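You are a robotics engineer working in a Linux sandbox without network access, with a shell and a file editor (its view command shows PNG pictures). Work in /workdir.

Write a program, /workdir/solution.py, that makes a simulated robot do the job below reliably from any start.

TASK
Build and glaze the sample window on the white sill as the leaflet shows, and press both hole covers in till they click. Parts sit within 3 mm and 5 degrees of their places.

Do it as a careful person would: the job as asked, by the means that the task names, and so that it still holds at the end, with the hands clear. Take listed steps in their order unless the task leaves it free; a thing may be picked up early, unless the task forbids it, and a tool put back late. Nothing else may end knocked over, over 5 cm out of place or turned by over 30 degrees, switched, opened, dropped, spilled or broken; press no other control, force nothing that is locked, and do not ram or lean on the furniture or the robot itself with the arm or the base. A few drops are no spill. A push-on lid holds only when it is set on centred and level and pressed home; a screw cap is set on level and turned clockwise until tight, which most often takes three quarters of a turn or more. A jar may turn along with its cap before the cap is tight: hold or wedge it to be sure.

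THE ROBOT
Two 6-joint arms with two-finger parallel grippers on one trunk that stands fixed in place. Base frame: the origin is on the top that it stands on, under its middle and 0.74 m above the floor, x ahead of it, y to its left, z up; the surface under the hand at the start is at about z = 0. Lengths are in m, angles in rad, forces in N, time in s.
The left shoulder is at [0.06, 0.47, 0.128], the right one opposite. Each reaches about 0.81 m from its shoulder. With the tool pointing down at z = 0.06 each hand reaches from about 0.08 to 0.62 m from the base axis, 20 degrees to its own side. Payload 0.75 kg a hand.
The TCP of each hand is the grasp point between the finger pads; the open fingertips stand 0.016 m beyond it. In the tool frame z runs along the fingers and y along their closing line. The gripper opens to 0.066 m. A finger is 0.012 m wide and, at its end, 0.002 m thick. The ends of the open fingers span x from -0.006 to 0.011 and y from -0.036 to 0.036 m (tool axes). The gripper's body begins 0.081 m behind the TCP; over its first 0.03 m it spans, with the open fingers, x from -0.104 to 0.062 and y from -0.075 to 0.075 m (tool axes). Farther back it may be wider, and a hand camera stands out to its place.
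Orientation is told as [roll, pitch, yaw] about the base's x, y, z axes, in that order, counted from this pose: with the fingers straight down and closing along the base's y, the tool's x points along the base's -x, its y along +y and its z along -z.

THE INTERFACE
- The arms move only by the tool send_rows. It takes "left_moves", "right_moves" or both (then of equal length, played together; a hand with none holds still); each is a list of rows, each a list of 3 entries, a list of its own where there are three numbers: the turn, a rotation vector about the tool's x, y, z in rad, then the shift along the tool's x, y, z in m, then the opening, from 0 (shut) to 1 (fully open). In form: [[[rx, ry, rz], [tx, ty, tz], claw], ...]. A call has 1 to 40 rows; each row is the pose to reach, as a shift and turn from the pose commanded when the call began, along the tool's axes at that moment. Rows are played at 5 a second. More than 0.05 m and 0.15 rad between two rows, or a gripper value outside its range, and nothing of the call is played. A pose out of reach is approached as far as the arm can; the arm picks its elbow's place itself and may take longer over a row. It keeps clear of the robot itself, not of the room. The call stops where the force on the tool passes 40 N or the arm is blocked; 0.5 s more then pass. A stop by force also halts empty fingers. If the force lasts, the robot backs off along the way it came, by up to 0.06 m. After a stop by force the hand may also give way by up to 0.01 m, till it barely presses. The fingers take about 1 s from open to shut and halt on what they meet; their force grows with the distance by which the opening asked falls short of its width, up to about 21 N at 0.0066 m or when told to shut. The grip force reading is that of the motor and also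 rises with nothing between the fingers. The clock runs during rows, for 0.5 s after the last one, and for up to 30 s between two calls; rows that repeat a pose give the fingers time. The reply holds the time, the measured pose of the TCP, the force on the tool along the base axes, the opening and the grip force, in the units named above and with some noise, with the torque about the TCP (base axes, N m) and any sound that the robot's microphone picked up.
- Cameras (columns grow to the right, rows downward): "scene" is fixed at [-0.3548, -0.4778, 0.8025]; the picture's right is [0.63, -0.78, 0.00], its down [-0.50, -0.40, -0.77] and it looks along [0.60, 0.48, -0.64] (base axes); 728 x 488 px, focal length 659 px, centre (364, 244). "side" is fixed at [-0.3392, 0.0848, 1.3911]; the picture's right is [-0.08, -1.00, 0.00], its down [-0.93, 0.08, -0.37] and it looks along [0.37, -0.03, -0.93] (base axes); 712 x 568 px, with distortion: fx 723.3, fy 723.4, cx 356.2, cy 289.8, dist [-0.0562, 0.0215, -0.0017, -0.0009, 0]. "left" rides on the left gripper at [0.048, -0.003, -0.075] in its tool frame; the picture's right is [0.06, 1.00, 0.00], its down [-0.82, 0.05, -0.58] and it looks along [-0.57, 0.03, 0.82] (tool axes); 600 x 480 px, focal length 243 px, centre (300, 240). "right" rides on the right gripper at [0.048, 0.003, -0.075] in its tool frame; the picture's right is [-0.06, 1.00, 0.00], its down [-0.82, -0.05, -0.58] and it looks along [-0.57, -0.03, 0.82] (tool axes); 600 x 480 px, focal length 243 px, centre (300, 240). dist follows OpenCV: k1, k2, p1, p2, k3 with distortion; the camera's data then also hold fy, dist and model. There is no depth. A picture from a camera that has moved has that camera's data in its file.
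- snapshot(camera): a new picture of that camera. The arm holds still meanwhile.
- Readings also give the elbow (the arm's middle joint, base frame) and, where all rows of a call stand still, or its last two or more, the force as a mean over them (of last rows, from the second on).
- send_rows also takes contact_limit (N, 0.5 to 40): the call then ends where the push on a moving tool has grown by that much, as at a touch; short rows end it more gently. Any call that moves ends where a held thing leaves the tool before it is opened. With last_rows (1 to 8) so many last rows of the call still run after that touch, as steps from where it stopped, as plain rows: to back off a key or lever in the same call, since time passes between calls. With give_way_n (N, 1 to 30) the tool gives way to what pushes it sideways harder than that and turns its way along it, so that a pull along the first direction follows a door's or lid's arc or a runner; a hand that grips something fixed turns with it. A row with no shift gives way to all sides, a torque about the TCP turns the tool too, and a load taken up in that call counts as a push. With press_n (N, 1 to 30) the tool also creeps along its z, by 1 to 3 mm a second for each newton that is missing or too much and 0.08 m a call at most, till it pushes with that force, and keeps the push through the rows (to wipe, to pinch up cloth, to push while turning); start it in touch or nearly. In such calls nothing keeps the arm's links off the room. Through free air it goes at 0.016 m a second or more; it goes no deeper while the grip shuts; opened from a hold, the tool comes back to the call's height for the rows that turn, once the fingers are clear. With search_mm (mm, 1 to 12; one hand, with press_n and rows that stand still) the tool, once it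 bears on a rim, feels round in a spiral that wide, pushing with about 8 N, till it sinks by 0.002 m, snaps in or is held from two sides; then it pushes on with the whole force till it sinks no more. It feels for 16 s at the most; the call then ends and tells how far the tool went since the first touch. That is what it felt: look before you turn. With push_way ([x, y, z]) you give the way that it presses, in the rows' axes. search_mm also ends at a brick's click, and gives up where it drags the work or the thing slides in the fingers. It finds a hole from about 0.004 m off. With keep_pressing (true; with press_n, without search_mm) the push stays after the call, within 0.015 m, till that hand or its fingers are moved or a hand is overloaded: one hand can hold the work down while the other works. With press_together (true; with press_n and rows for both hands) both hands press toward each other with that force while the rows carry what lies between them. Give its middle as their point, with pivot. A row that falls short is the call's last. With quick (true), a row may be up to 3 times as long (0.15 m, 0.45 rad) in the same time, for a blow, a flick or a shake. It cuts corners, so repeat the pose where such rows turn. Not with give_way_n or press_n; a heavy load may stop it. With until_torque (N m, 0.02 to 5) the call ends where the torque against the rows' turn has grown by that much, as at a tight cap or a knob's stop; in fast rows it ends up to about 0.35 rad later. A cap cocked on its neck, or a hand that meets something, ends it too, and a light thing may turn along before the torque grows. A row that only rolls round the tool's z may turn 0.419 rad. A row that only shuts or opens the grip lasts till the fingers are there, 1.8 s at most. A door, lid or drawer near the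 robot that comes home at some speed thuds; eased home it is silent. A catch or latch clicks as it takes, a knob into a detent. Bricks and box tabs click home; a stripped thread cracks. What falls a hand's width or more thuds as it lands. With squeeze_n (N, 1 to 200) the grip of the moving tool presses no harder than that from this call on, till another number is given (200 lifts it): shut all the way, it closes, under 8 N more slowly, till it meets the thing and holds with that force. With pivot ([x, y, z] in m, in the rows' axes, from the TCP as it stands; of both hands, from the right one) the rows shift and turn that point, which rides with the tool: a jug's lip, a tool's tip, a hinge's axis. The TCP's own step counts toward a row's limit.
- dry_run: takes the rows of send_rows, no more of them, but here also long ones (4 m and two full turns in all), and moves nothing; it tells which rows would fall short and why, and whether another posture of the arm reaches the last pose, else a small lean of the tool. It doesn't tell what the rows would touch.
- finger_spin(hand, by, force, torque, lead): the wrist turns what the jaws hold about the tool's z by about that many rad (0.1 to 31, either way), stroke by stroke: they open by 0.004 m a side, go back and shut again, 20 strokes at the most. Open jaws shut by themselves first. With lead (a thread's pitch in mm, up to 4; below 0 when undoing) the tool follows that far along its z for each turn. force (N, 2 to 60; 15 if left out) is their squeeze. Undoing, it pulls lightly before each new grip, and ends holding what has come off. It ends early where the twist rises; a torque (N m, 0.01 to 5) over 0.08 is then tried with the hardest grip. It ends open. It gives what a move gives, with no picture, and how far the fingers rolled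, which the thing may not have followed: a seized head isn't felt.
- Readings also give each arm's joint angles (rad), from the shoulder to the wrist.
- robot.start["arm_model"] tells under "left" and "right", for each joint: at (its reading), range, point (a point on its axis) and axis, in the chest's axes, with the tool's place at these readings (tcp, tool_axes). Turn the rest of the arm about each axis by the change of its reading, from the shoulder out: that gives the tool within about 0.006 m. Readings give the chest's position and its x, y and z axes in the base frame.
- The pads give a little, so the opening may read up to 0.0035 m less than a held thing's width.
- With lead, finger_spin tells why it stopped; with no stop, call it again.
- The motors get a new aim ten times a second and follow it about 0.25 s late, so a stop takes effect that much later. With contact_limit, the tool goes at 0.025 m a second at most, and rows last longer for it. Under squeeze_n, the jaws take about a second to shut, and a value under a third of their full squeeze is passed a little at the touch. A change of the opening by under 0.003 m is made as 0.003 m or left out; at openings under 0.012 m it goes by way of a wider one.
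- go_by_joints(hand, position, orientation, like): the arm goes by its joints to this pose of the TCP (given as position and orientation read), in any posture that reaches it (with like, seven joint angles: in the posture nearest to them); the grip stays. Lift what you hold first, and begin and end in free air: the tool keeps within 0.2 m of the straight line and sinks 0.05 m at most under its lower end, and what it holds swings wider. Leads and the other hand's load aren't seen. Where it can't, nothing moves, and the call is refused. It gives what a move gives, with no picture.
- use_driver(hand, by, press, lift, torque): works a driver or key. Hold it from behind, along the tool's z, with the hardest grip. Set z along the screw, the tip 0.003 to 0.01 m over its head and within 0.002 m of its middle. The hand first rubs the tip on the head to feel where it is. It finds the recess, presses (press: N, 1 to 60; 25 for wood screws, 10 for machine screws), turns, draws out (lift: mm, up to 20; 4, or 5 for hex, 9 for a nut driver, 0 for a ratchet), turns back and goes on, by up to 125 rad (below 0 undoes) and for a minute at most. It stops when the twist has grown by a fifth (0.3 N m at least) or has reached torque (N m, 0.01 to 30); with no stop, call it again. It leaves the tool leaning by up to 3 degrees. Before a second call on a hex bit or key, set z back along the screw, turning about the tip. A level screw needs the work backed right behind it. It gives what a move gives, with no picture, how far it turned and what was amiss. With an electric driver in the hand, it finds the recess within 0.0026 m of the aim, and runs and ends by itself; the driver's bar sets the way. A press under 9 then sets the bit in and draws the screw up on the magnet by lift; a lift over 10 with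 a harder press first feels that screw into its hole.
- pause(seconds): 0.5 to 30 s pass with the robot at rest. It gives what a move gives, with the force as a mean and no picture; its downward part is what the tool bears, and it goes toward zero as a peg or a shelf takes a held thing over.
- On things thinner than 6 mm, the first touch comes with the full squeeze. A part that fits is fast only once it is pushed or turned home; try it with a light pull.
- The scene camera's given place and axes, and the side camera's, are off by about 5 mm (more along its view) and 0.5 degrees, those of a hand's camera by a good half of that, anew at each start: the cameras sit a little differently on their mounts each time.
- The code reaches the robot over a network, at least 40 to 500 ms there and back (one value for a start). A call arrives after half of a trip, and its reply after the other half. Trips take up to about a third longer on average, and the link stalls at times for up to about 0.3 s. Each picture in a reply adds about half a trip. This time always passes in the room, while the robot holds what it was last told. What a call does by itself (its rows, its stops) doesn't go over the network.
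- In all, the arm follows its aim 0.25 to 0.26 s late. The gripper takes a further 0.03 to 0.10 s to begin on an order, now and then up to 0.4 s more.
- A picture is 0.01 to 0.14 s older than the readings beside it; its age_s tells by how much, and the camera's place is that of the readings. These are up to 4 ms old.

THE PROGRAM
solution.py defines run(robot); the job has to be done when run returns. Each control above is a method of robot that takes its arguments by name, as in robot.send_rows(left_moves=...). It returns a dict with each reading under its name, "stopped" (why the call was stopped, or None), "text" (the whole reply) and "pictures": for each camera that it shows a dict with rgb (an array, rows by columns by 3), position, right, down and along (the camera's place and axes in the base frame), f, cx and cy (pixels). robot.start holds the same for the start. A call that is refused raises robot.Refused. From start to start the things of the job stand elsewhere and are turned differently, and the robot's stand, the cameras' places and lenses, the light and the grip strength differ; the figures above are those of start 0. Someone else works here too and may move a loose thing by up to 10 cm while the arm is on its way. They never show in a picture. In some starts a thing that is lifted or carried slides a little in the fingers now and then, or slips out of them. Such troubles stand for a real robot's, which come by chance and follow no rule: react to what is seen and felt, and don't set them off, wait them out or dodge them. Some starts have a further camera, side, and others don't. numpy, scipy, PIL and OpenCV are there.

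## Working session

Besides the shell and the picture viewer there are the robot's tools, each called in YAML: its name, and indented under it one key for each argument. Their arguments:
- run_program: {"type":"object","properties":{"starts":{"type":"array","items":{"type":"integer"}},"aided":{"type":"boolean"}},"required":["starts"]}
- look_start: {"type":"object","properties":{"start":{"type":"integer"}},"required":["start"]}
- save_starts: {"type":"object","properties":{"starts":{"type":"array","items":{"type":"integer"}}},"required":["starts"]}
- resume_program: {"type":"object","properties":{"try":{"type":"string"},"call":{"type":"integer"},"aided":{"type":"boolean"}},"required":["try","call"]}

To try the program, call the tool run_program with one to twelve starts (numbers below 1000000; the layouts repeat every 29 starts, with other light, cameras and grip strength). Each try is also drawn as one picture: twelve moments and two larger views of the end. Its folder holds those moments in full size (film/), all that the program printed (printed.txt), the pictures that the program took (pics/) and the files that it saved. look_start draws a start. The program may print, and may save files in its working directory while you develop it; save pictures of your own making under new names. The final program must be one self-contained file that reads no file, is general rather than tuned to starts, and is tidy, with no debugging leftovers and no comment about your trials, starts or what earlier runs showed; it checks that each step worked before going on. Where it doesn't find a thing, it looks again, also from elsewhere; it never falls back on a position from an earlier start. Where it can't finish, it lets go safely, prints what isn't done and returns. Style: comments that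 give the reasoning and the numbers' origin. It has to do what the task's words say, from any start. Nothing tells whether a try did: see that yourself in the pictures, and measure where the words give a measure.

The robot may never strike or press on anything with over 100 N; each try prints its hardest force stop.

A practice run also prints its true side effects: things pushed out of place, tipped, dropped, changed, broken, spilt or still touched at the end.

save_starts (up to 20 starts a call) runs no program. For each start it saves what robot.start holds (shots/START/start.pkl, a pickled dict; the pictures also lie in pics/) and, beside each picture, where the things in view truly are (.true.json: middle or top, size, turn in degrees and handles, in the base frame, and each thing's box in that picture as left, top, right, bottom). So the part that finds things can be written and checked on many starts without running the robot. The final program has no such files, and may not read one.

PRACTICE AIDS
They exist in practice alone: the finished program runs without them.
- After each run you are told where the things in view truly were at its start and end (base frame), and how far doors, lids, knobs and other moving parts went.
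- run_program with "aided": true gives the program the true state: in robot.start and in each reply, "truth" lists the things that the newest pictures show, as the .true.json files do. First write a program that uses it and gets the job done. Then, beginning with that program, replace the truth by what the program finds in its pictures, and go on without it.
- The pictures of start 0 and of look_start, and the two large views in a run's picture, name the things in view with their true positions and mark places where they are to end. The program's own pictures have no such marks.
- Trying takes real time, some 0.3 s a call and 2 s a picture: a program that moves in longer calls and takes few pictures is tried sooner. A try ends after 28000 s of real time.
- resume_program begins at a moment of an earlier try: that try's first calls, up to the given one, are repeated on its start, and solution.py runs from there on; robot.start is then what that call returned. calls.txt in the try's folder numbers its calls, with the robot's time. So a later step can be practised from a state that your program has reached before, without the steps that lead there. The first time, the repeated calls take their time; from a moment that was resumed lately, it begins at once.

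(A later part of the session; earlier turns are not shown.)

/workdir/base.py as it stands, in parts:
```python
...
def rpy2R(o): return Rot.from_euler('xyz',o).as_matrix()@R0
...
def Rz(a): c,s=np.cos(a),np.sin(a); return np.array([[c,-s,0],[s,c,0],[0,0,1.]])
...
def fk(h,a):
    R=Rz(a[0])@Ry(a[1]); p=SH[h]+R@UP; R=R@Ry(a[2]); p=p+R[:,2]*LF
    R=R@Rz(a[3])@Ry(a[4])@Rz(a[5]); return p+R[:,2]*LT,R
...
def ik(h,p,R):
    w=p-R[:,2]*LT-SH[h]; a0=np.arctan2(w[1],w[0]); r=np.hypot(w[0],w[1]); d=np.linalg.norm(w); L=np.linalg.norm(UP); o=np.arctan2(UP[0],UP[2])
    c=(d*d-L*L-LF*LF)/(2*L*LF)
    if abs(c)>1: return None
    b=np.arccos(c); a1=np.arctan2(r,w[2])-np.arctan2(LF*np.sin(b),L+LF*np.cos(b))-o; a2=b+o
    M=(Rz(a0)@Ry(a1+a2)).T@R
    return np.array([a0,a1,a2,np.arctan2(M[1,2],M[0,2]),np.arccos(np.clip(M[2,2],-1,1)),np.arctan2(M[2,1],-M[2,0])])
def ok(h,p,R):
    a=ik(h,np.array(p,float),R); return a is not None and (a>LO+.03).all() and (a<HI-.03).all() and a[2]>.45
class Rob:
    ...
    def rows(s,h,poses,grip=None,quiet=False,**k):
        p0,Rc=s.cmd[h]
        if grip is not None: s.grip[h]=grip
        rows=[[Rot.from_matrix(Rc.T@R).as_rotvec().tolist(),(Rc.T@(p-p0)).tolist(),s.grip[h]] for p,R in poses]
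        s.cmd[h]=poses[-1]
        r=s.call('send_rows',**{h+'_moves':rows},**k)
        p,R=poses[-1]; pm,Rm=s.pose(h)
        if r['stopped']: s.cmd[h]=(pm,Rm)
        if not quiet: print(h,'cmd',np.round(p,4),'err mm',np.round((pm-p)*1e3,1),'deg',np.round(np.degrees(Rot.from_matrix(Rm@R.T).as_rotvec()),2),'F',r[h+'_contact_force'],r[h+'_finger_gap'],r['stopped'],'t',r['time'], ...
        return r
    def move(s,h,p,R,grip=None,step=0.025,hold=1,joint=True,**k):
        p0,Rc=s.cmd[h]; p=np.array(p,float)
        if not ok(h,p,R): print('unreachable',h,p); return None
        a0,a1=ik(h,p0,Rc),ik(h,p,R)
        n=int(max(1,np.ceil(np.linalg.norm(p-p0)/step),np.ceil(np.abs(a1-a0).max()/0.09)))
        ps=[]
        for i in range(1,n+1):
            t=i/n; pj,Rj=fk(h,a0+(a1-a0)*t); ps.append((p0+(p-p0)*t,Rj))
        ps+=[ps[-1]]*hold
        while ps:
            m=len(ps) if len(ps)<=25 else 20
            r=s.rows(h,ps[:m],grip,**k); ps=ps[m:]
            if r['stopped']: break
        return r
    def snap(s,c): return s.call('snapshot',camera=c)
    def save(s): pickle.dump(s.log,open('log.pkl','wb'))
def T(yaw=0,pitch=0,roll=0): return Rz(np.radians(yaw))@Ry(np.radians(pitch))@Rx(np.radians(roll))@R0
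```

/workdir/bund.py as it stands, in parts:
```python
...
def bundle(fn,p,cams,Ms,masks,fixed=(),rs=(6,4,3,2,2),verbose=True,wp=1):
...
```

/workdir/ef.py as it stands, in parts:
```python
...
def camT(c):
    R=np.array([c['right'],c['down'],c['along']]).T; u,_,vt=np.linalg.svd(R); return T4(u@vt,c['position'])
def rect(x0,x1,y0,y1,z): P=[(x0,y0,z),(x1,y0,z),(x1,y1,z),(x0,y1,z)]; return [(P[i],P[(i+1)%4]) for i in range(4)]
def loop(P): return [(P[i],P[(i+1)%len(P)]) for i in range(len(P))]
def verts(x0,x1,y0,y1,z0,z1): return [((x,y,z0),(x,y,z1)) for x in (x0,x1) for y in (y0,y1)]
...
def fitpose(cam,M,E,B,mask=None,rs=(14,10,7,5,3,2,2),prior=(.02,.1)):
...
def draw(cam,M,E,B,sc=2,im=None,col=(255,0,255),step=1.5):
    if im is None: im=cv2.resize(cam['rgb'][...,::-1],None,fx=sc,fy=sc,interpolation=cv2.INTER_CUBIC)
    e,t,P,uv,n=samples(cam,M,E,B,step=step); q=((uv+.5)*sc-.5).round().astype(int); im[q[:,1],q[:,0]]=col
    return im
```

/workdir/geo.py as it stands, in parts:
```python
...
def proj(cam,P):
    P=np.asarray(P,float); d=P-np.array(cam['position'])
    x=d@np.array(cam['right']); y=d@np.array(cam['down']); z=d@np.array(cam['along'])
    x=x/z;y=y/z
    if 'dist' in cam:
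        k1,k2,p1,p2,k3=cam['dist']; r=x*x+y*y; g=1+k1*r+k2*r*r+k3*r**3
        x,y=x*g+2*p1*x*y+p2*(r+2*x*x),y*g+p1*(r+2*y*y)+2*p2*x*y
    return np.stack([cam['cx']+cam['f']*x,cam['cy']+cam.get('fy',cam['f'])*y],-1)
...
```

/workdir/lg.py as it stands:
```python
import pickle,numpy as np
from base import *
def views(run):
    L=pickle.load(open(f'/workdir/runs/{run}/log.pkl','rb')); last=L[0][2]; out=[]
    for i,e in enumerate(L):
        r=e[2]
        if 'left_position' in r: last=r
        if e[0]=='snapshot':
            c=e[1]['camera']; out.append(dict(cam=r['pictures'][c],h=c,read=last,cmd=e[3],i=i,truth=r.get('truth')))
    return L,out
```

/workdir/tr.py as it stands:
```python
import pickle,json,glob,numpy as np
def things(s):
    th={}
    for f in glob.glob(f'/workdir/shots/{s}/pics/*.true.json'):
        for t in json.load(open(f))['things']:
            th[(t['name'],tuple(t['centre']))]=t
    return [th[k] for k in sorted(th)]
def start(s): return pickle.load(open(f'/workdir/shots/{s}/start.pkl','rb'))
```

```bash
cd /workdir; python3 - <<'E'
s=open('base.py').read()
s=s.replace("np.abs(a1-a0).max()/0.09)","np.abs(a1-a0).max()/0.09),np.ceil(np.abs(a1-a0).sum()/0.14)")
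s=s.replace("if not l.split(':')[0]","if 'mean force' not in l and not l.split(':')[0]")
open('base.py','w').write(s)
E
cat > e3.py <<'E'
def run(robot):
    s=Rob(robot)
    try:
        s.move('right',[0.3,-0.35,0.28],T(),quiet=True)
        for h,p in (('left',[.35,.2,.22]),('right',[.42,-.3,.22])):
            s.move(h,p,T(0,10),quiet=True)
            for g in (1,.75,.5,.25,.1,0,1):
                s.rows(h,[s.cmd[h]]*6,grip=g); s.snap(h)
        def orbit(h,c,top,zs,yaws):
            for yaw in yaws:
                for z,back,pit in zs:
                    R=T(yaw,pit); p=np.array([c[0],c[1],z])-Rz(np.radians(yaw))[:,0]*back
                    if not ok(h,p,R): continue
                    p0,Rc=s.cmd[h]
                    if np.linalg.norm(p-p0)>.08 or abs(ik(h,p,R)[5]-ik(h,p0,Rc)[5])>.3:
                        s.move(h,[p0[0],p0[1],max(top,p0[2])],Rc,quiet=True); s.move(h,[p[0],p[1],max(top,p[2])],R,quiet=True)
                    s.move(h,p,R,hold=2,quiet=True); s.snap(h)
        orbit('right',(.502,-.301),.16,[(.03,-.01,0),(.035,.04,0)],[0,70,-90])
        orbit('right',(.417,.017),.16,[(.075,-.02,0),(.07,.03,0)],[0,45,90])
        orbit('right',(.357,-.102),.16,[(.075,-.02,0),(.07,.02,0)],[-64,26,160])
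        orbit('right',(.268,-.239),.16,[(.135,-.03,0),(.135,.03,0)],[-65,0,60,120,190])
        orbit('right',(.334,-.336),.16,[(.135,-.03,0),(.135,.03,0)],[-70,20,110,180])
        orbit('right',(.164,-.12),.16,[(.07,-.02,0),(.07,.05,0)],[0,90,180])
        s.move('right',[.2,-.2,.2],s.cmd['right'][1]); s.move('right',[0.3,-0.35,0.28],T(),quiet=True)
        orbit('left',(.122,.264),.16,[(.04,-.02,0),(.04,.03,0)],[-21,-70,-111,-160])
        orbit('left',(.369,.104),.16,[(.045,-.02,0),(.065,.03,0)],[-86,0,40])
        orbit('left',(.35,.415),.18,[(.14,-.02,0),(.135,.06,0),(.2,0,0)],[-170,-90,-45,0,45,90])
        orbit('left',(.17,.2),.18,[(.07,-.02,0),(.07,.05,0)],[0,-90,-180])
        h='left'; s.move(h,[.25,.15,.15],s.cmd[h][1]); s.move(h,[.3,.1,.12],T(),hold=5)
        for j in range(6):
            a=ik(h,*s.cmd[h])
            for k in list(range(1,9))+list(range(7,-9,-1))+list(range(-7,1)):
                b=a.copy(); b[j]+=k*(.004 if j in(1,2) else .003); s.rows(h,[fk(h,b)],quiet=True)
    finally: s.save()
E
cat base.py e3.py > solution.py
```

```text
(no output)
```

run_program:
  starts: [0]
  aided: true

```text
start 0: the program ran to its end; ended at 732 s after 484 calls; force stops 0; side effects: none; picture: runs/006_start0/film.png
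truly, at the start (base frame, m): frame spigot middle [0.417, 0.017, 0.023], turned -64.0 degrees; white window stile middle [0.268, -0.239, 0.052], turned -155.0 degrees; frame spigot middle [0.034, 0.094, 0.023], turned 165.0 degrees; white window mullion middle [0.334, -0.336, 0.052], turned 20.0 degrees; frame spigot middle [0.357, -0.102, 0.023], turned -64.0 degrees; white window stile middle [0.355, -0.404, 0.052], turned -111.0 degrees; blue setting block middle [0.085, 0.094, 0.009], turned 15.0 degrees; blue setting block middle [0.122, 0.264, 0.009], turned -21.0 degrees; blue setting block middle [0.186, 0.384, 0.009], turned 89.0 degrees; blue setting block middle [0.369, 0.104, 0.009], turned -86.0 degrees; green tinted pane middle [0.321, 0.415, 0.055], turned -90.0 degrees; blue tinted pane middle [0.381, 0.415, 0.055], turned -90.0 degrees; white head rail middle [0.164, 0.041, 0.019], turned -92.0 degrees; black hole cover middle [0.502, -0.301, 0.008], turned 136.0 degrees; black hole cover middle [0.271, -0.403, 0.008], turned 27.0 degrees; leaflet middle [0.566, 0.071, 0.133], turned -90.0 degrees
truly, at the end (base frame, m): frame spigot middle [0.417, 0.017, 0.023], turned -64.0 degrees; white window stile middle [0.268, -0.239, 0.052], turned -155.0 degrees; frame spigot middle [0.034, 0.094, 0.023], turned 165.0 degrees; white window mullion middle [0.334, -0.336, 0.052], turned 20.0 degrees; frame spigot middle [0.357, -0.102, 0.023], turned -64.0 degrees; white window stile middle [0.355, -0.404, 0.052], turned -111.0 degrees; blue setting block middle [0.085, 0.094, 0.009], turned 15.0 degrees; blue setting block middle [0.104, 0.175, 0.009], turned -22.0 degrees; blue setting block middle [0.186, 0.384, 0.009], turned 89.0 degrees; blue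 setting block middle [0.369, 0.104, 0.009], turned -86.0 degrees; green tinted pane middle [0.321, 0.415, 0.055], turned -90.0 degrees; blue tinted pane middle [0.381, 0.415, 0.055], turned -90.0 degrees; white head rail middle [0.165, 0.041, 0.019], turned -92.0 degrees; black hole cover middle [0.502, -0.301, 0.008], turned 136.0 degrees; black hole cover middle [0.271, -0.403, 0.008], turned 27.0 degrees; leaflet middle [0.566, 0.071, 0.133], turned -90.0 degrees
left cmd [0.35 0.2  0.22] err mm [ 2.4 -1.4 -4.2] deg [ 0.39  0.08 -0.07] F [9.8, -8.6, 1.9] 0.0659 None t 8.6 []
left cmd [0.35 0.2  0.22] err mm [ 1.4 -1.1 -4.7] deg [ 0.39  0.2  -0.07] F [7.5, -6.8, 0.0] 0.0499 None t 11.4 []
left cmd [0.35 0.2  0.22] err mm [ 0.9 -0.7 -4.2] deg [ 0.39  0.37 -0.07] F [5.6, -5.0, -0.9] 0.033 None t 14.0 []
left cmd [0.35 0.2  0.22] err mm [ 0.9 -0.9 -4.3] deg [ 0.23  0.31 -0.04] F [10.1, -8.4, 4.5] 0.016 None t 16.7 []
left cmd [0.35 0.2  0.22] err mm [ 0.6 -0.8 -4. ] deg [ 0.23  0.37 -0.16] F [3.5, -2.8, -1.3] 0.0061 None t 19.5 []
left cmd [0.35 0.2  0.22] err mm [ 0.3 -0.6 -3.4] deg [ 0.11  0.37 -0.13] F [2.8, -2.1, -2.0] 0.0 None t 22.1 []
left cmd [0.35 0.2  0.22] err mm [ 0.3 -0.5 -3.3] deg [ 0.11  0.49 -0.13] F [-1.7, 0.1, -0.8] 0.0659 None t 25.8 []
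right cmd [ 0.42 -0.3   0.22] err mm [-1.8  0.6  0.4] deg [0.28 0.03 0.12] F [-10.7, -4.4, -5.6] 0.0659 None t 31.1 []
right cmd [ 0.42 -0.3   0.22] err mm [-1.6  0.8  0.7] deg [0.39 0.03 0.16] F [-10.3, -4.2, -5.6] 0.0499 None t 33.8 []
right cmd [ 0.42 -0.3   0.22] err mm [-1.2  0.7  0.5] deg [0.51 0.09 0.14] F [-2.6, -0.8, 1.0] 0.033 None t 36.5 []
right cmd [ 0.42 -0.3   0.22] err mm [-1.1  0.6  0.4] deg [0.56 0.09 0.13] F [-2.6, 0.0, 0.2] 0.017 None t 39.1 []
right cmd [ 0.42 -0.3   0.22] err mm [-0.7  0.4  0.3] deg [ 0.56 -0.03  0.02] F [0.2, -0.2, 1.4] 0.0061 None t 41.9 []
right cmd [ 0.42 -0.3   0.22] err mm [-0.7  0.7  0.3] deg [ 0.68 -0.03 -0.  ] F [-3.4, -1.3, -0.6] 0.0 None t 44.6 []
right cmd [ 0.42 -0.3   0.22] err mm [-0.4  0.4  0.4] deg [ 0.68 -0.03 -0.  ] F [-4.1, -1.8, -1.5] 0.0659 None t 47.8 []
unreachable right [ 0.3957868 -0.0042132  0.16     ]
unreachable right [ 0.3957868 -0.0042132  0.16     ]
unreachable right [ 0.417 -0.013  0.16 ]
unreachable right [ 0.417 -0.013  0.16 ]
right cmd [ 0.2 -0.2  0.2] err mm [-0.7 -0.3 -6.3] deg [-0.92  0.   -0.02] F [-0.2, 1.3, -6.5] 0.0659 None t 283.7 []
left cmd [0.25 0.15 0.15] err mm [-1.2  2.5  0.8] deg [-0.11 -0.4   0.09] F [-5.4, 7.9, -3.1] 0.0659 None t 525.3 []
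left cmd [0.2786 0.1214 0.1329] err mm [-2.6  0.5  1.2] deg [-0.06 -0.25 -0.38] F [-5.9, 9.5, -2.2] 0.0659 None t 530.1 []
left cmd [0.3  0.1  0.12] err mm [-2.1  0.6  1.4] deg [-0.17 -0.17 -0.  ] F [-6.2, 9.1, -1.7] 0.0659 None t 535.0 []
```

```bash
cd /workdir; python3 -c "
from lg import *; from mon import *; from geo import *
np.set_printoptions(precision=1,suppress=True,linewidth=200)
L,V=views('006_start0'); print(len(V))
S=L[-192:]
a00=ik('left',*L[-193][3]['left'])
for j in range(6):
    X=S[32*j:32*j+32]
    A=np.array([ik('left',np.array(e[2]['left_position']),rpy2R(e[2]['left_orientation'])) for e in X])
    print(j,'cmd',np.array([ik('left',*e[3]['left'])[j]-a00[j] for e in X]).__mul__(1e3).round().astype(int))
    print('  act',((A[:,j]-a00[j])*1e3).round().astype(int),'others',np.ptp(A,axis=0)*1e3)
print([e[2]['time'] for e in S[:5]])
def crop(v,c,w):
    uv=proj(v['cam'],c); i=cv2.copyMakeBorder(v['cam']['rgb'],200,200,200,200,0); x,y=np.clip(uv,0,[600,480]).astype(int)+200
    return cv2.rotate(cv2.resize(i[y-w:y+w,x-w:x+w,::-1],(360,360),interpolation=cv2.INTER_CUBIC),cv2.ROTATE_180)
ims=[]
for nm,c,w,n in (('cover',(.502,-.301,.008),45,3),('sp',(.357,-.102,.03),80,4),('st',(.268,-.239,.09),110,3),('mu',(.334,-.336,.09),110,2),('bl',(.369,.104,.01),60,3)):
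    d=[np.linalg.norm(v['cam']['position']-c) for v in V]; k=sorted(np.argsort(d)[:n*2])[::2]; print(nm,sorted(np.argsort(d)[:n*2]))
    ims+=[crop(V[i],c,w) for i in k]
mon(ims,cols=5)
"
```

```text
90
0 cmd [  3   6   9  12  15  18  21  24  21  18  15  12   9   6   3   0  -3  -6  -9 -12 -15 -18 -21 -24 -21 -18 -15 -12  -9  -6  -3   0]
  act [ -3   1   4   8   9  12  16  20  20  20  19  14  10   8   4   2   0  -5  -6 -11 -13 -17 -19 -24 -24 -23 -20 -17 -16 -11  -8  -7] others [43.8  4.7  6.7  3.7  3.4  4.8]
1 cmd [  4   8  12  16  20  24  28  32  28  24  20  16  12   8   4   0  -4  -8 -12 -16 -20 -24 -28 -32 -28 -24 -20 -16 -12  -8  -4   0]
  act [ -4  -3  -1   4   8  12  19  25  26  26  25  25  25  23  23  16  15   9   4   3  -1  -7  -7 -14 -21 -21 -20 -21 -21 -19 -16 -12] others [ 4.1 46.8  5.1  5.6 10.9 10. ]
2 cmd [  4   8  12  16  20  24  28  32  28  24  20  16  12   8   4   0  -4  -8 -12 -16 -20 -24 -28 -32 -28 -24 -20 -16 -12  -8  -4   0]
  act [  2   3  11  13  18  22  26  29  29  28  25  21  16  11  10   1   1  -3 -10 -15 -17 -21 -24 -29 -30 -29 -27 -23 -13 -13 -11  -7] others [ 1.3 11.  59.3  3.2  9.8  3. ]
3 cmd [  3   6   9  12  15  18  21  24  21  18  15  12   9   6   3   0  -3  -6  -9 -12 -15 -18 -21 -24 -21 -18 -15 -12  -9  -6  -3   0]
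  act [  2   2  10  10  10  18  18  19  19  19  19  15  15  10   9   4   1   1  -5  -8  -8 -13 -16 -21 -21 -21 -21 -11 -11 -11  -2  -3] others [ 1.7  2.6  7.  39.2  6.9  4.2]
4 cmd [  3   6   9  12  15  18  21  24  21  18  15  12   9   6   3   0  -3  -6  -9 -12 -15 -18 -21 -24 -21 -18 -15 -12  -9  -6  -3   0]
  act [ -1  -1  11  11  11  11  11  23  20  20  19  20   8   7   7   8   5  -4  -4  -4  -6  -8 -20 -20 -20 -20 -21 -21 -10 -10 -10   1] others [ 1.2  2.3  4.3  6.3 44.   3. ]
5 cmd [  3   6   9  12  15  18  21  24  21  18  15  12   9   6   3   0  -3  -6  -9 -12 -15 -18 -21 -24 -21 -18 -15 -12  -9  -6  -3   0]
  act [ -1  -2  -2   3   8   8  14  14  14  13  13   8   8   8   8  -2  -2   0  -2  -9 -18 -17 -17 -22 -22 -22 -17 -16 -17 -11  -7  -7] others [ 1.2  2.   3.6  6.3  5.9 36.5]
[536.0, 537.1, 538.1, 539.1, 540.1]
cover [np.int64(14), np.int64(15), np.int64(16), np.int64(17), np.int64(18), np.int64(19)]
sp [np.int64(20), np.int64(21), np.int64(22), np.int64(23), np.int64(24), np.int64(25), np.int64(26), np.int64(27)]
st [np.int64(25), np.int64(30), np.int64(32), np.int64(34), np.int64(36), np.int64(49)]
mu [np.int64(15), np.int64(38), np.int64(42), np.int64(44)]
bl [np.int64(60), np.int64(61), np.int64(62), np.int64(63), np.int64(64), np.int64(65)]
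```

View /workdir/v/a.png

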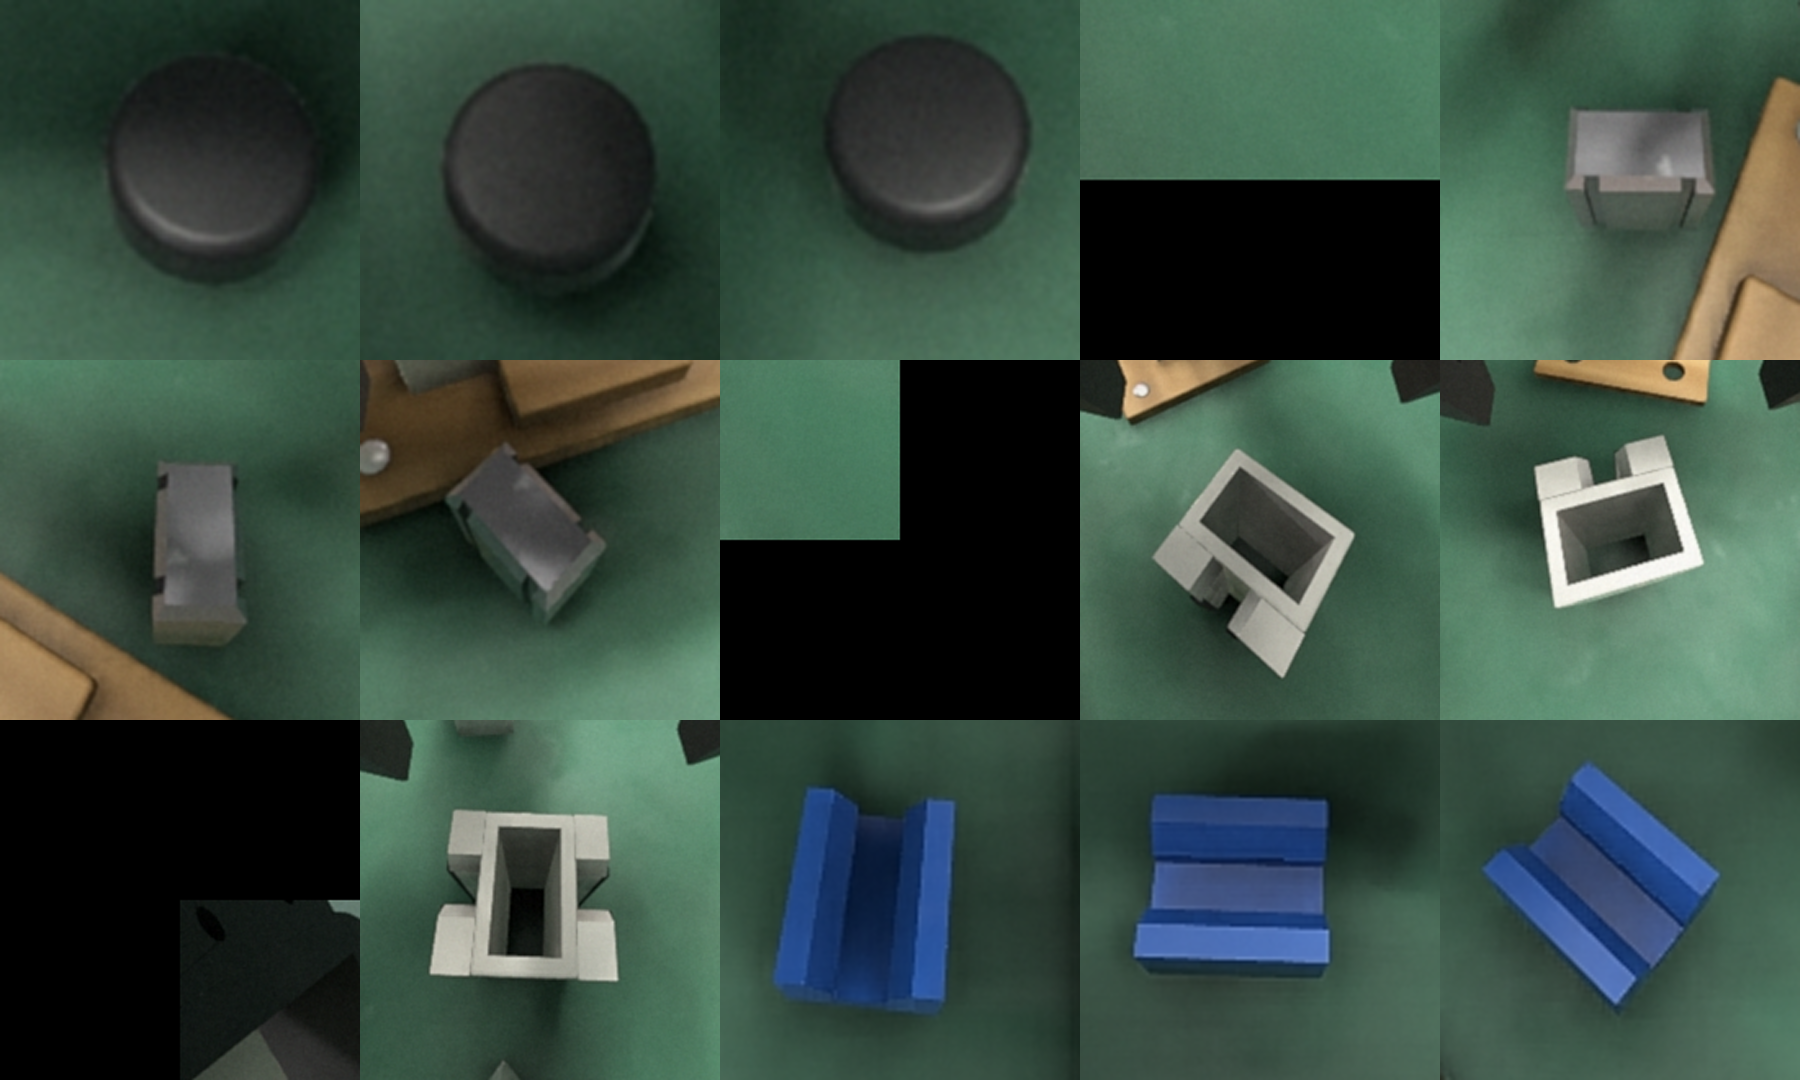

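```bash
cd /workdir; cat > cal0.py <<'E'
from lg import *; from ef import *
CAL={'left':(np.array([7.37,-1.62,-2.75,-21.69,5.93,-8.12])/1e3,np.array([-2.47,-.94,1.91,5.2,6.09,-5.36])/1e3,np.array([47.57,-2.88,-74.68,-489.99,-461.78,1459.12])/1e3),
'right':(np.array([14.07,2.49,-.38,-24.99,-14.65,-35.])/1e3,np.array([.8,-1.57,3.67,3.87,20.27,-20.36])/1e3,np.array([48.3,2.59,-76.39,-469.02,-498.51,1573.6])/1e3)}
def truecam(v):
    h=v['h']; dq,dm,m=CAL[h]; Tt=camT(v['cam'])@inv(ex(m)); p,R=fk(h,ik(h,Tt[:3,3],Tt[:3,:3])+dq); return T4(R,p)@ex(m)@ex(dm)
def fm(c):
    m=np.zeros((480,600),np.uint8)
    for sg in (0,1):
        P=np.array([[0,250],[0,480],[140,480],[225,205],[215,180],[0,250]])
        if sg: P[:,0]=600-P[:,0]
        cv2.fillPoly(m,[P],1)
    return cv2.dilate(m,np.ones((25,25)))>0
E
cat > b2.py <<'E'
from cal0 import *; from mon import *; from bund import *
import sys
L,V=views('006_start0')
def fin(E,B): return np.array(E,float)/1e3,np.array(B,float)/1e3
def post(sides):
  def f(p):
    g=type('o',(),p); H=g.H
    E=rect(-g.ia,g.ia,-g.ib,g.ib,H); B=[box(-g.a,-g.ia,-g.b,g.b,0,H),box(g.ia,g.a,-g.b,g.b,0,H),box(-g.a,g.a,g.ib,g.b,0,H),box(-g.a,g.a,-g.b,-g.ib,0,H)]
    x0=-g.l if -1 in sides else -g.a
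    for y in(-g.b,g.b): E+=[((x0,y,H),(g.l,y,H)),((x0,y,0),(g.l,y,0)),((x0,y,0),(x0,y,H)),((g.l,y,0),(g.l,y,H))]
    for s in(-1,1):
        if s not in sides: E+=[((s*g.a,-g.b,z),(s*g.a,g.b,z)) for z in(0,H)]; continue
        E+=[((s*g.a,-g.gt,H),(s*g.a,g.gt,H))]
        for t in(-1,1):
            P=[(s*g.l,t*g.b,H),(s*g.l,t*g.gt,H),(s*g.l,t*g.gb,H-g.gh),(s*g.l,t*g.gb,0),(s*g.l,t*g.b,0)]
            E+=loop(P)[:-1]+[((s*g.a,t*g.gt,H),(s*g.l,t*g.gt,H)),((s*g.a,t*g.gb,H-g.gh),(s*g.l,t*g.gb,H-g.gh))]
            B+=[box(s*g.ia,s*g.l,t*g.gt,t*g.b,0,H),box(s*g.ia,s*g.l,t*g.gb,t*g.b,0,H-g.gh)]
    return fin(E,B)
  return f
def spig(p):
    g=type('o',(),p); E=rect(-g.a+g.c,g.a-g.c,-g.b+g.c2,g.b-g.c2,g.H)+rect(-g.a,g.a,-g.b,g.b,g.H-g.ch)+verts(-g.a,g.a,-g.b,g.b,g.ch,g.H-g.ch)
    E+=[((s*g.a,t*g.b,g.H-g.ch),(s*(g.a-g.c),t*(g.b-g.c2),g.H)) for s in(-1,1) for t in(-1,1)]+rect(-g.a,g.a,-g.b,g.b,g.cl)
    return fin(E,[box(-g.a,g.a,-g.b,g.b,g.cl,g.H-g.ch),box(-g.a+g.c,g.a-g.c,-g.b+g.c2,g.b-g.c2,0,g.H)])
def block(p):
    g=type('o',(),p); S=[(-g.b,g.z0),(-g.b,g.H),(-g.gt,g.H),(-g.gb,g.H-g.gh),(-g.gb,g.fl),(g.gb,g.fl),(g.gb,g.H-g.gh),(g.gt,g.H),(g.b,g.H),(g.b,g.z0)]
    E=[((-g.a,y,z),(g.a,y,z)) for y,z in S]
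    for x in(-g.a,g.a): E+=loop([(x,y,z) for y,z in S])
    B=[box(-g.a,g.a,-g.b,g.b,g.z0,g.fl)]+[box(-g.a,g.a,t*g.b,t*g.gt,g.z0,g.H) for t in(-1,1)]+[box(-g.a,g.a,t*g.b,t*g.gb,g.z0,g.H-g.gh) for t in(-1,1)]
    return fin(E,B)
ims=[]
def go(fn,p,c,yaw,fixed,maxd,zc):
    S=T4(Rz(np.radians(yaw)),c); cams=[];Ms=[];W=[]; E,B=fn(p)
    for v in V[14:]:
        Tc=truecam(v); M=inv(Tc)@S; X=tf(M,np.array([0,0,zc])); uv=pj(v['cam'],X)
        if X[2]<.03 or np.linalg.norm(X)>maxd or not(60<uv[0]<540 and 30<uv[1]<300) or fm(0)[int(uv[1]),int(uv[0])]: continue
        M,inf=fitpose(v['cam'],M,E,B,fm(0),rs=(12,10,7,5,3),prior=(.004,.01)); cams.append(v['cam']);Ms.append(M);W.append(Tc)
    p,Ms,rr=bundle(fn,p,cams,Ms,[fm(0)]*len(Ms),fixed=fixed,rs=(4,3,3,2,2),verbose=False)
    print(len(cams),np.round(rr,2),{k:round(float(v),2) for k,v in p.items()}); print(np.round(np.median([lg_(w@M) for w,M in zip(W,Ms)],0)*1e3,1))
    E,B=fn(p)
    for k in (0,len(Ms)//2,len(Ms)-1):
        im=draw(cams[k],Ms[k],E,B,3,step=1.5); uv=(pj(cams[k],tf(Ms[k],np.array([0,0,zc])))*3).astype(int)+200; im=cv2.copyMakeBorder(im,200,200,200,200,0); ims.append(im[uv[1]-200:uv[1]+200,uv[0]-200:uv[0]+200])
if __name__=='__main__':
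    pp=dict(a=11.8,b=18,ia=8.2,ib=14.2,l=20.5,gt=6.5,gb=3.5,gh=6,H=104)
    go(post([1]),pp,[.268+.004,-.239+.002,0],-155,('b',),.2,.085)
    go(post([1,-1]),pp,[.334,-.336,0],20,('b',),.2,.085)
    go(spig,dict(a=7.9,b=13.9,c=2,c2=2,ch=3,cl=3,H=46),[.357,-.102,0],-64,('H',),.16,.03)
    go(block,dict(a=13,b=11,H=18,gt=6.5,gb=3.5,gh=5,fl=7,z0=0),[.369,.104,0],-86,('a',),.17,.01)
    mon(ims,cols=4,rot=True)
E
python3 b2.py
```

```text
12 [0.19 0.21 0.29 0.22 0.22 0.27 0.2  0.2  0.21 0.25 0.41 0.25] {'a': 11.91, 'b': 18.0, 'ia': 8.22, 'ib': 14.23, 'l': 20.64, 'gt': 6.91, 'gb': 3.82, 'gh': 5.93, 'H': 104.43}
[  271.7  -237.2    -0.     -3.1     3.1 -2700.2]
11 [0.29 0.3  0.38 0.25 0.19 0.28 0.22 0.24 0.22 0.23 0.24] {'a': 11.88, 'b': 18.0, 'ia': 8.21, 'ib': 14.2, 'l': 20.58, 'gt': 6.89, 'gb': 3.81, 'gh': 5.99, 'H': 104.0}
[ 335.  -335.2    0.7    2.6    0.8  344.3]
6 [0.29 0.16 0.23 0.23 0.28 0.22] {'a': 7.98, 'b': 13.96, 'c': 1.89, 'c2': 1.96, 'ch': 3.35, 'cl': 3.05, 'H': 46.0}
[ 3.5670e+02 -1.0210e+02  1.1000e+00 -8.0000e-01  4.3000e+00 -1.1172e+03]
6 [0.18 0.18 0.18 0.2  0.32 0.16] {'a': 13.0, 'b': 11.02, 'H': 17.29, 'gt': 6.92, 'gb': 3.74, 'gh': 6.44, 'fl': 7.05, 'z0': 0.66}
[ 3.6910e+02  1.0430e+02  1.4000e+00  8.8000e+00 -5.5000e+00 -1.5051e+03]
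```

View /workdir/v/a.png

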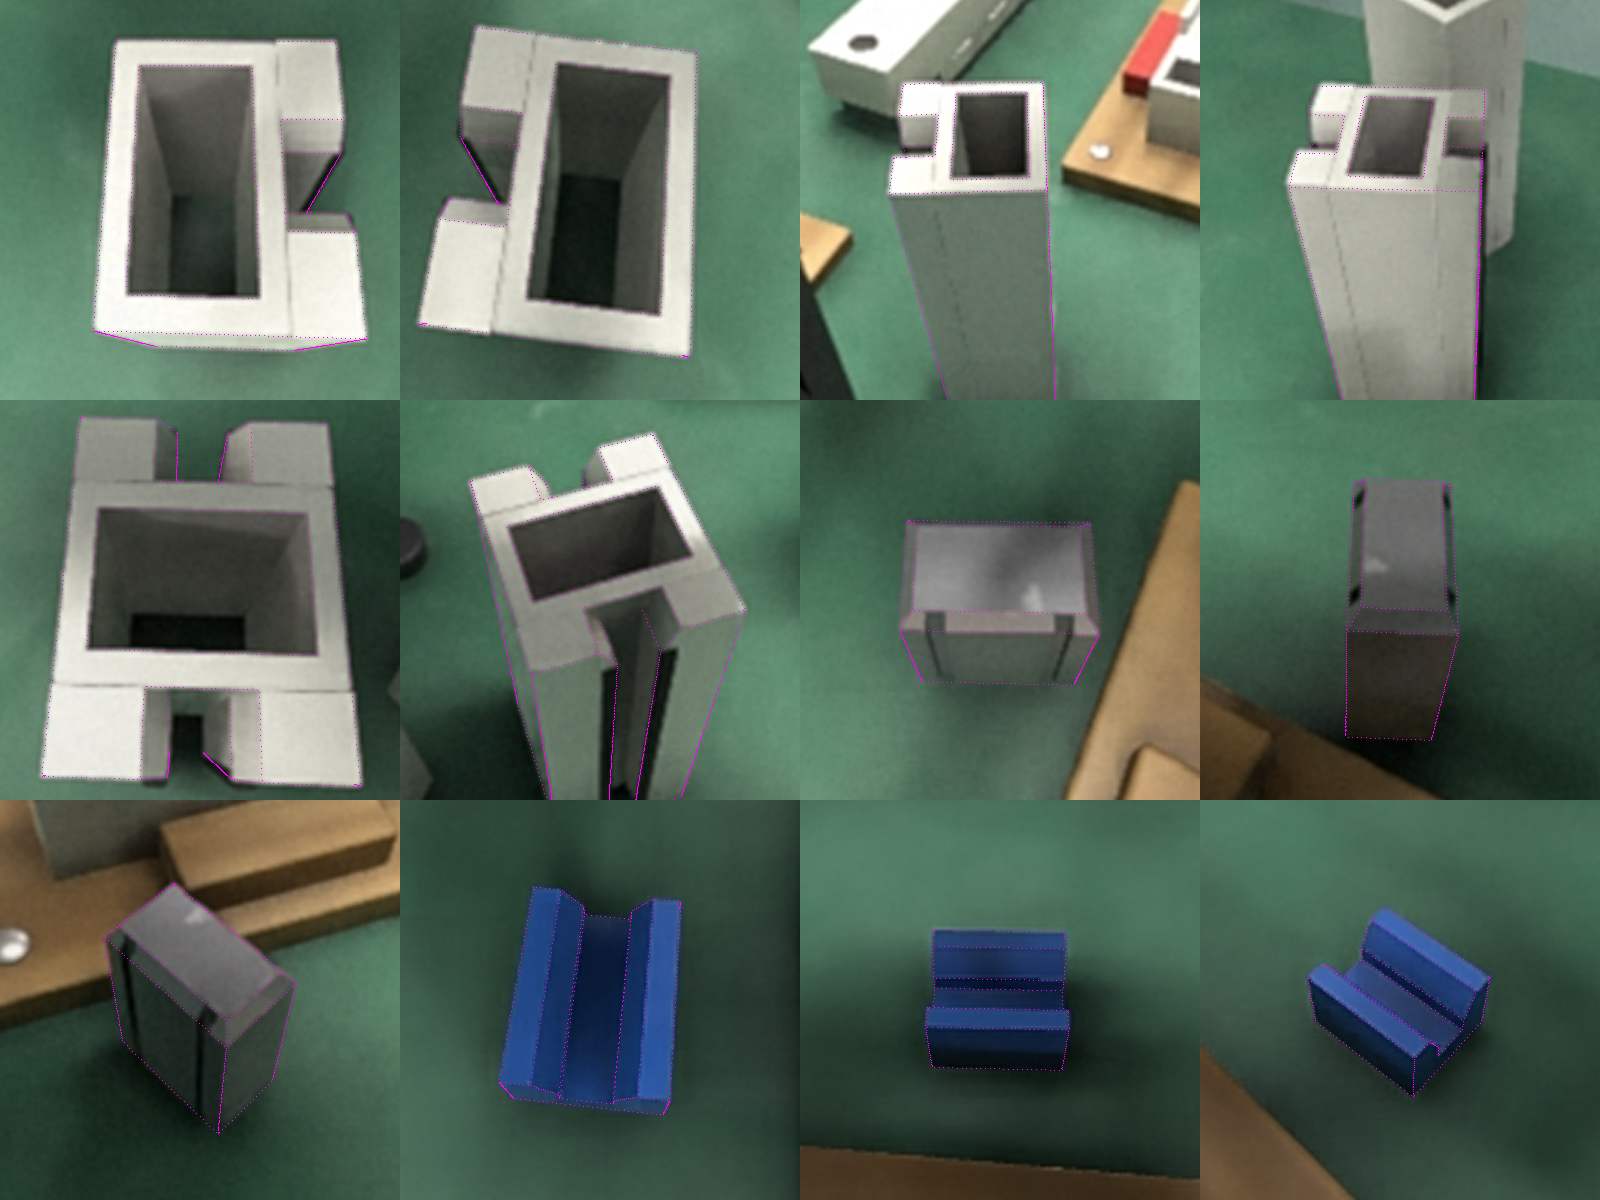

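```bash
cd /workdir; python3 -c "
from lg import *; from mon import *
L,V=views('006_start0')
print([(i,list(np.round(v['cam']['position'],2))) for i,v in enumerate(V) if i>=66 and 0])
mon([V[k]['cam']['rgb'][...,::-1] for k in (70,73,76,79,49,52,0,2,5)],cols=3,rot=True)
"
```

```text
[]
```

View /workdir/v/a.png

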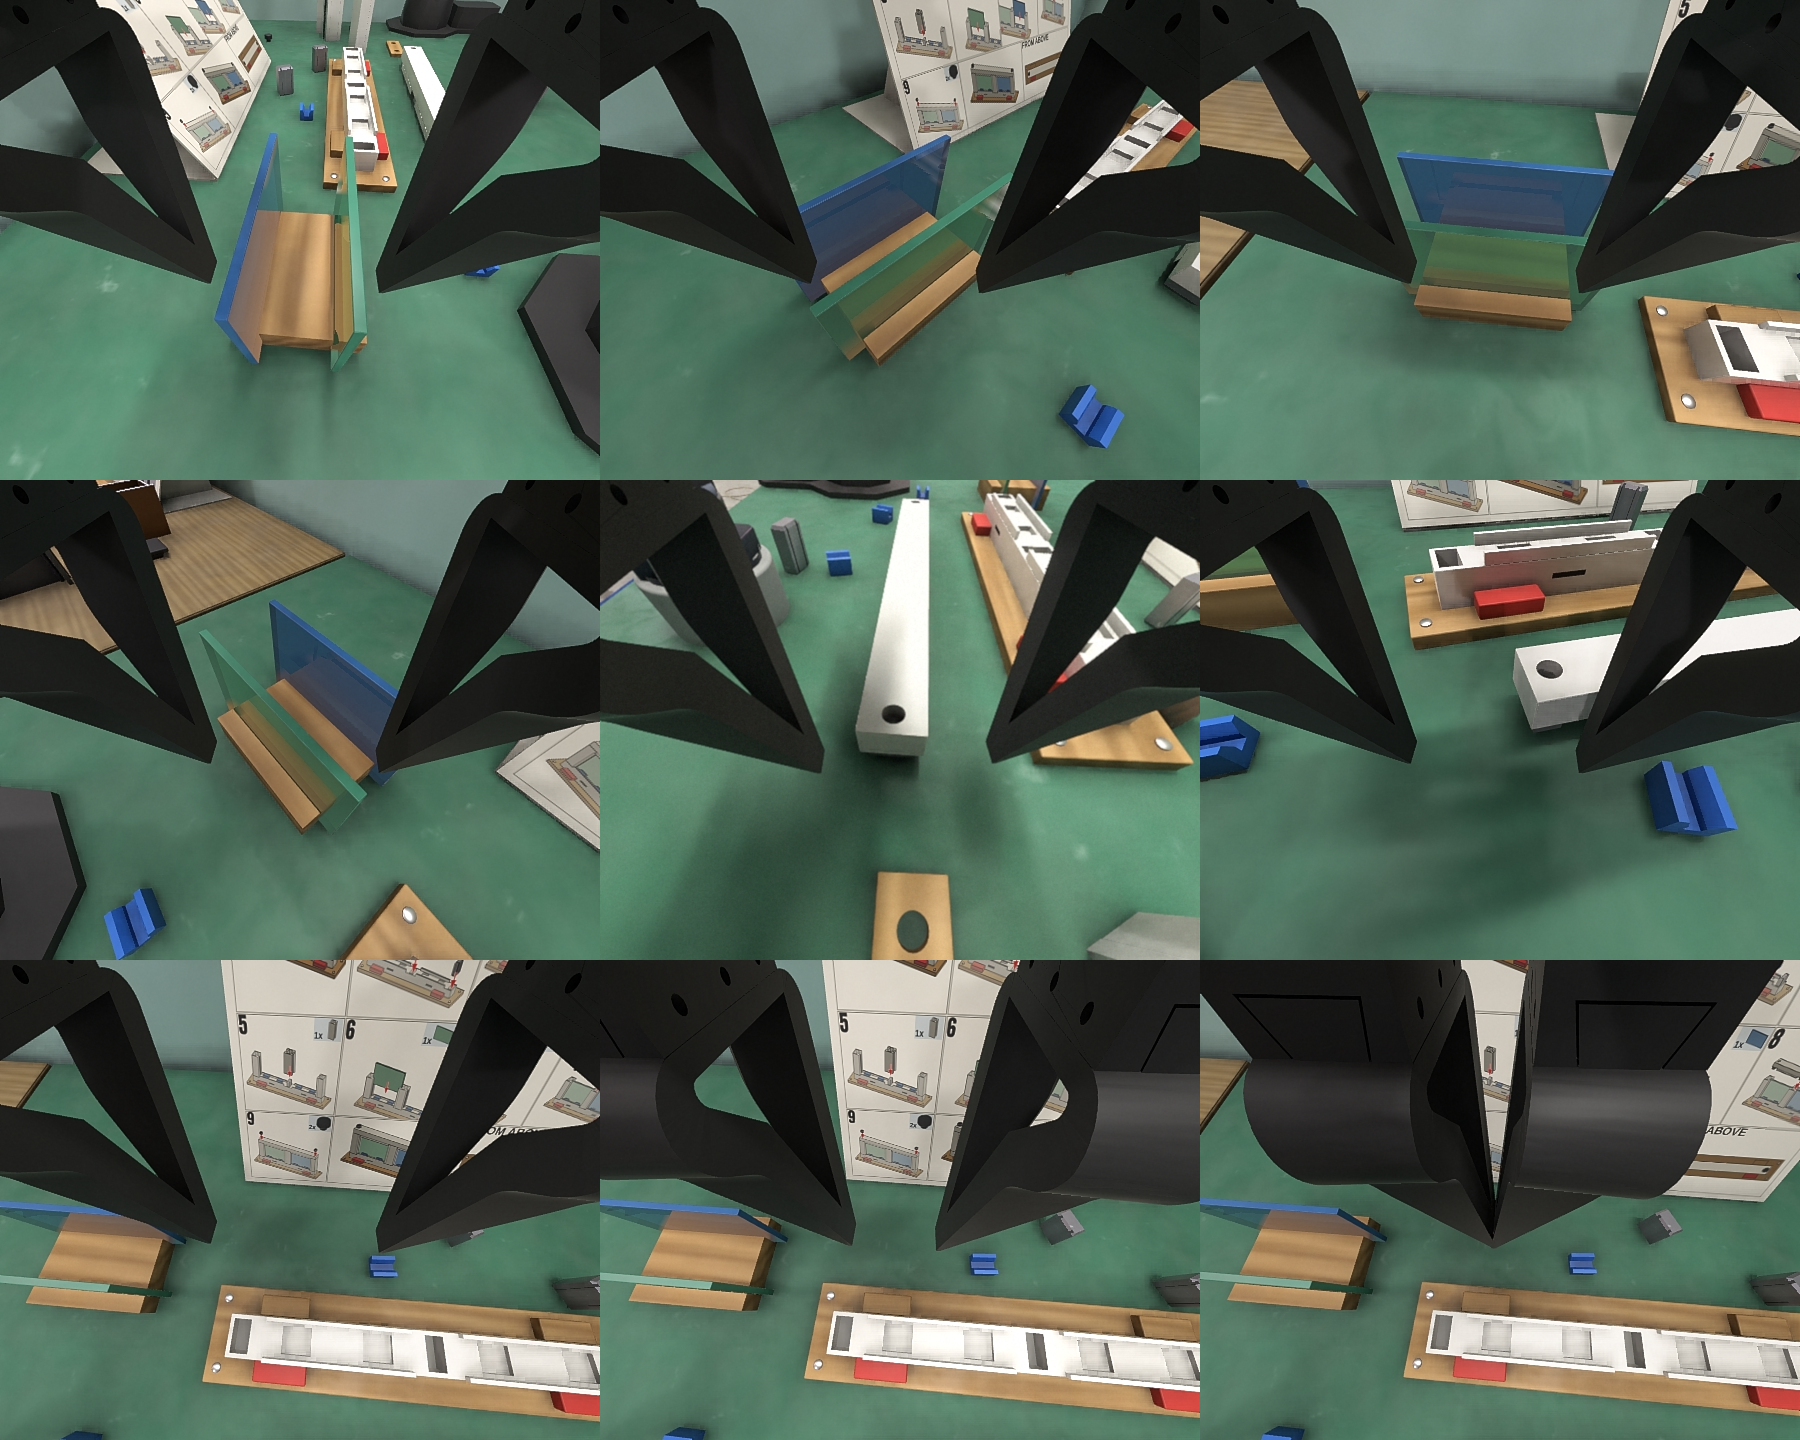

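```bash
cd /workdir; python3 -c "
from tr import *; from mon import *; from lg import *
ims=[]
for h in ('left','right'):
    A=np.array([start(s)['pictures'][h]['rgb'] for s in range(29)]).astype(float)
    m=(A.max(3)<55).mean(0); i=(255*(1-m)).astype(np.uint8); ims.append(cv2.cvtColor(i,cv2.COLOR_GRAY2BGR))
L,V=views('006_start0')
for k in (0,2):
    i=(255*(V[k]['cam']['rgb'][...,::-1]/255.)**.55).astype(np.uint8).copy()
    for x in range(0,600,50): cv2.line(i,(x,0),(x,8),(0,0,255)); 
    ims.append(i)
mon(ims,cols=2,scale=1.5)
"
```

```text
(no output)
```

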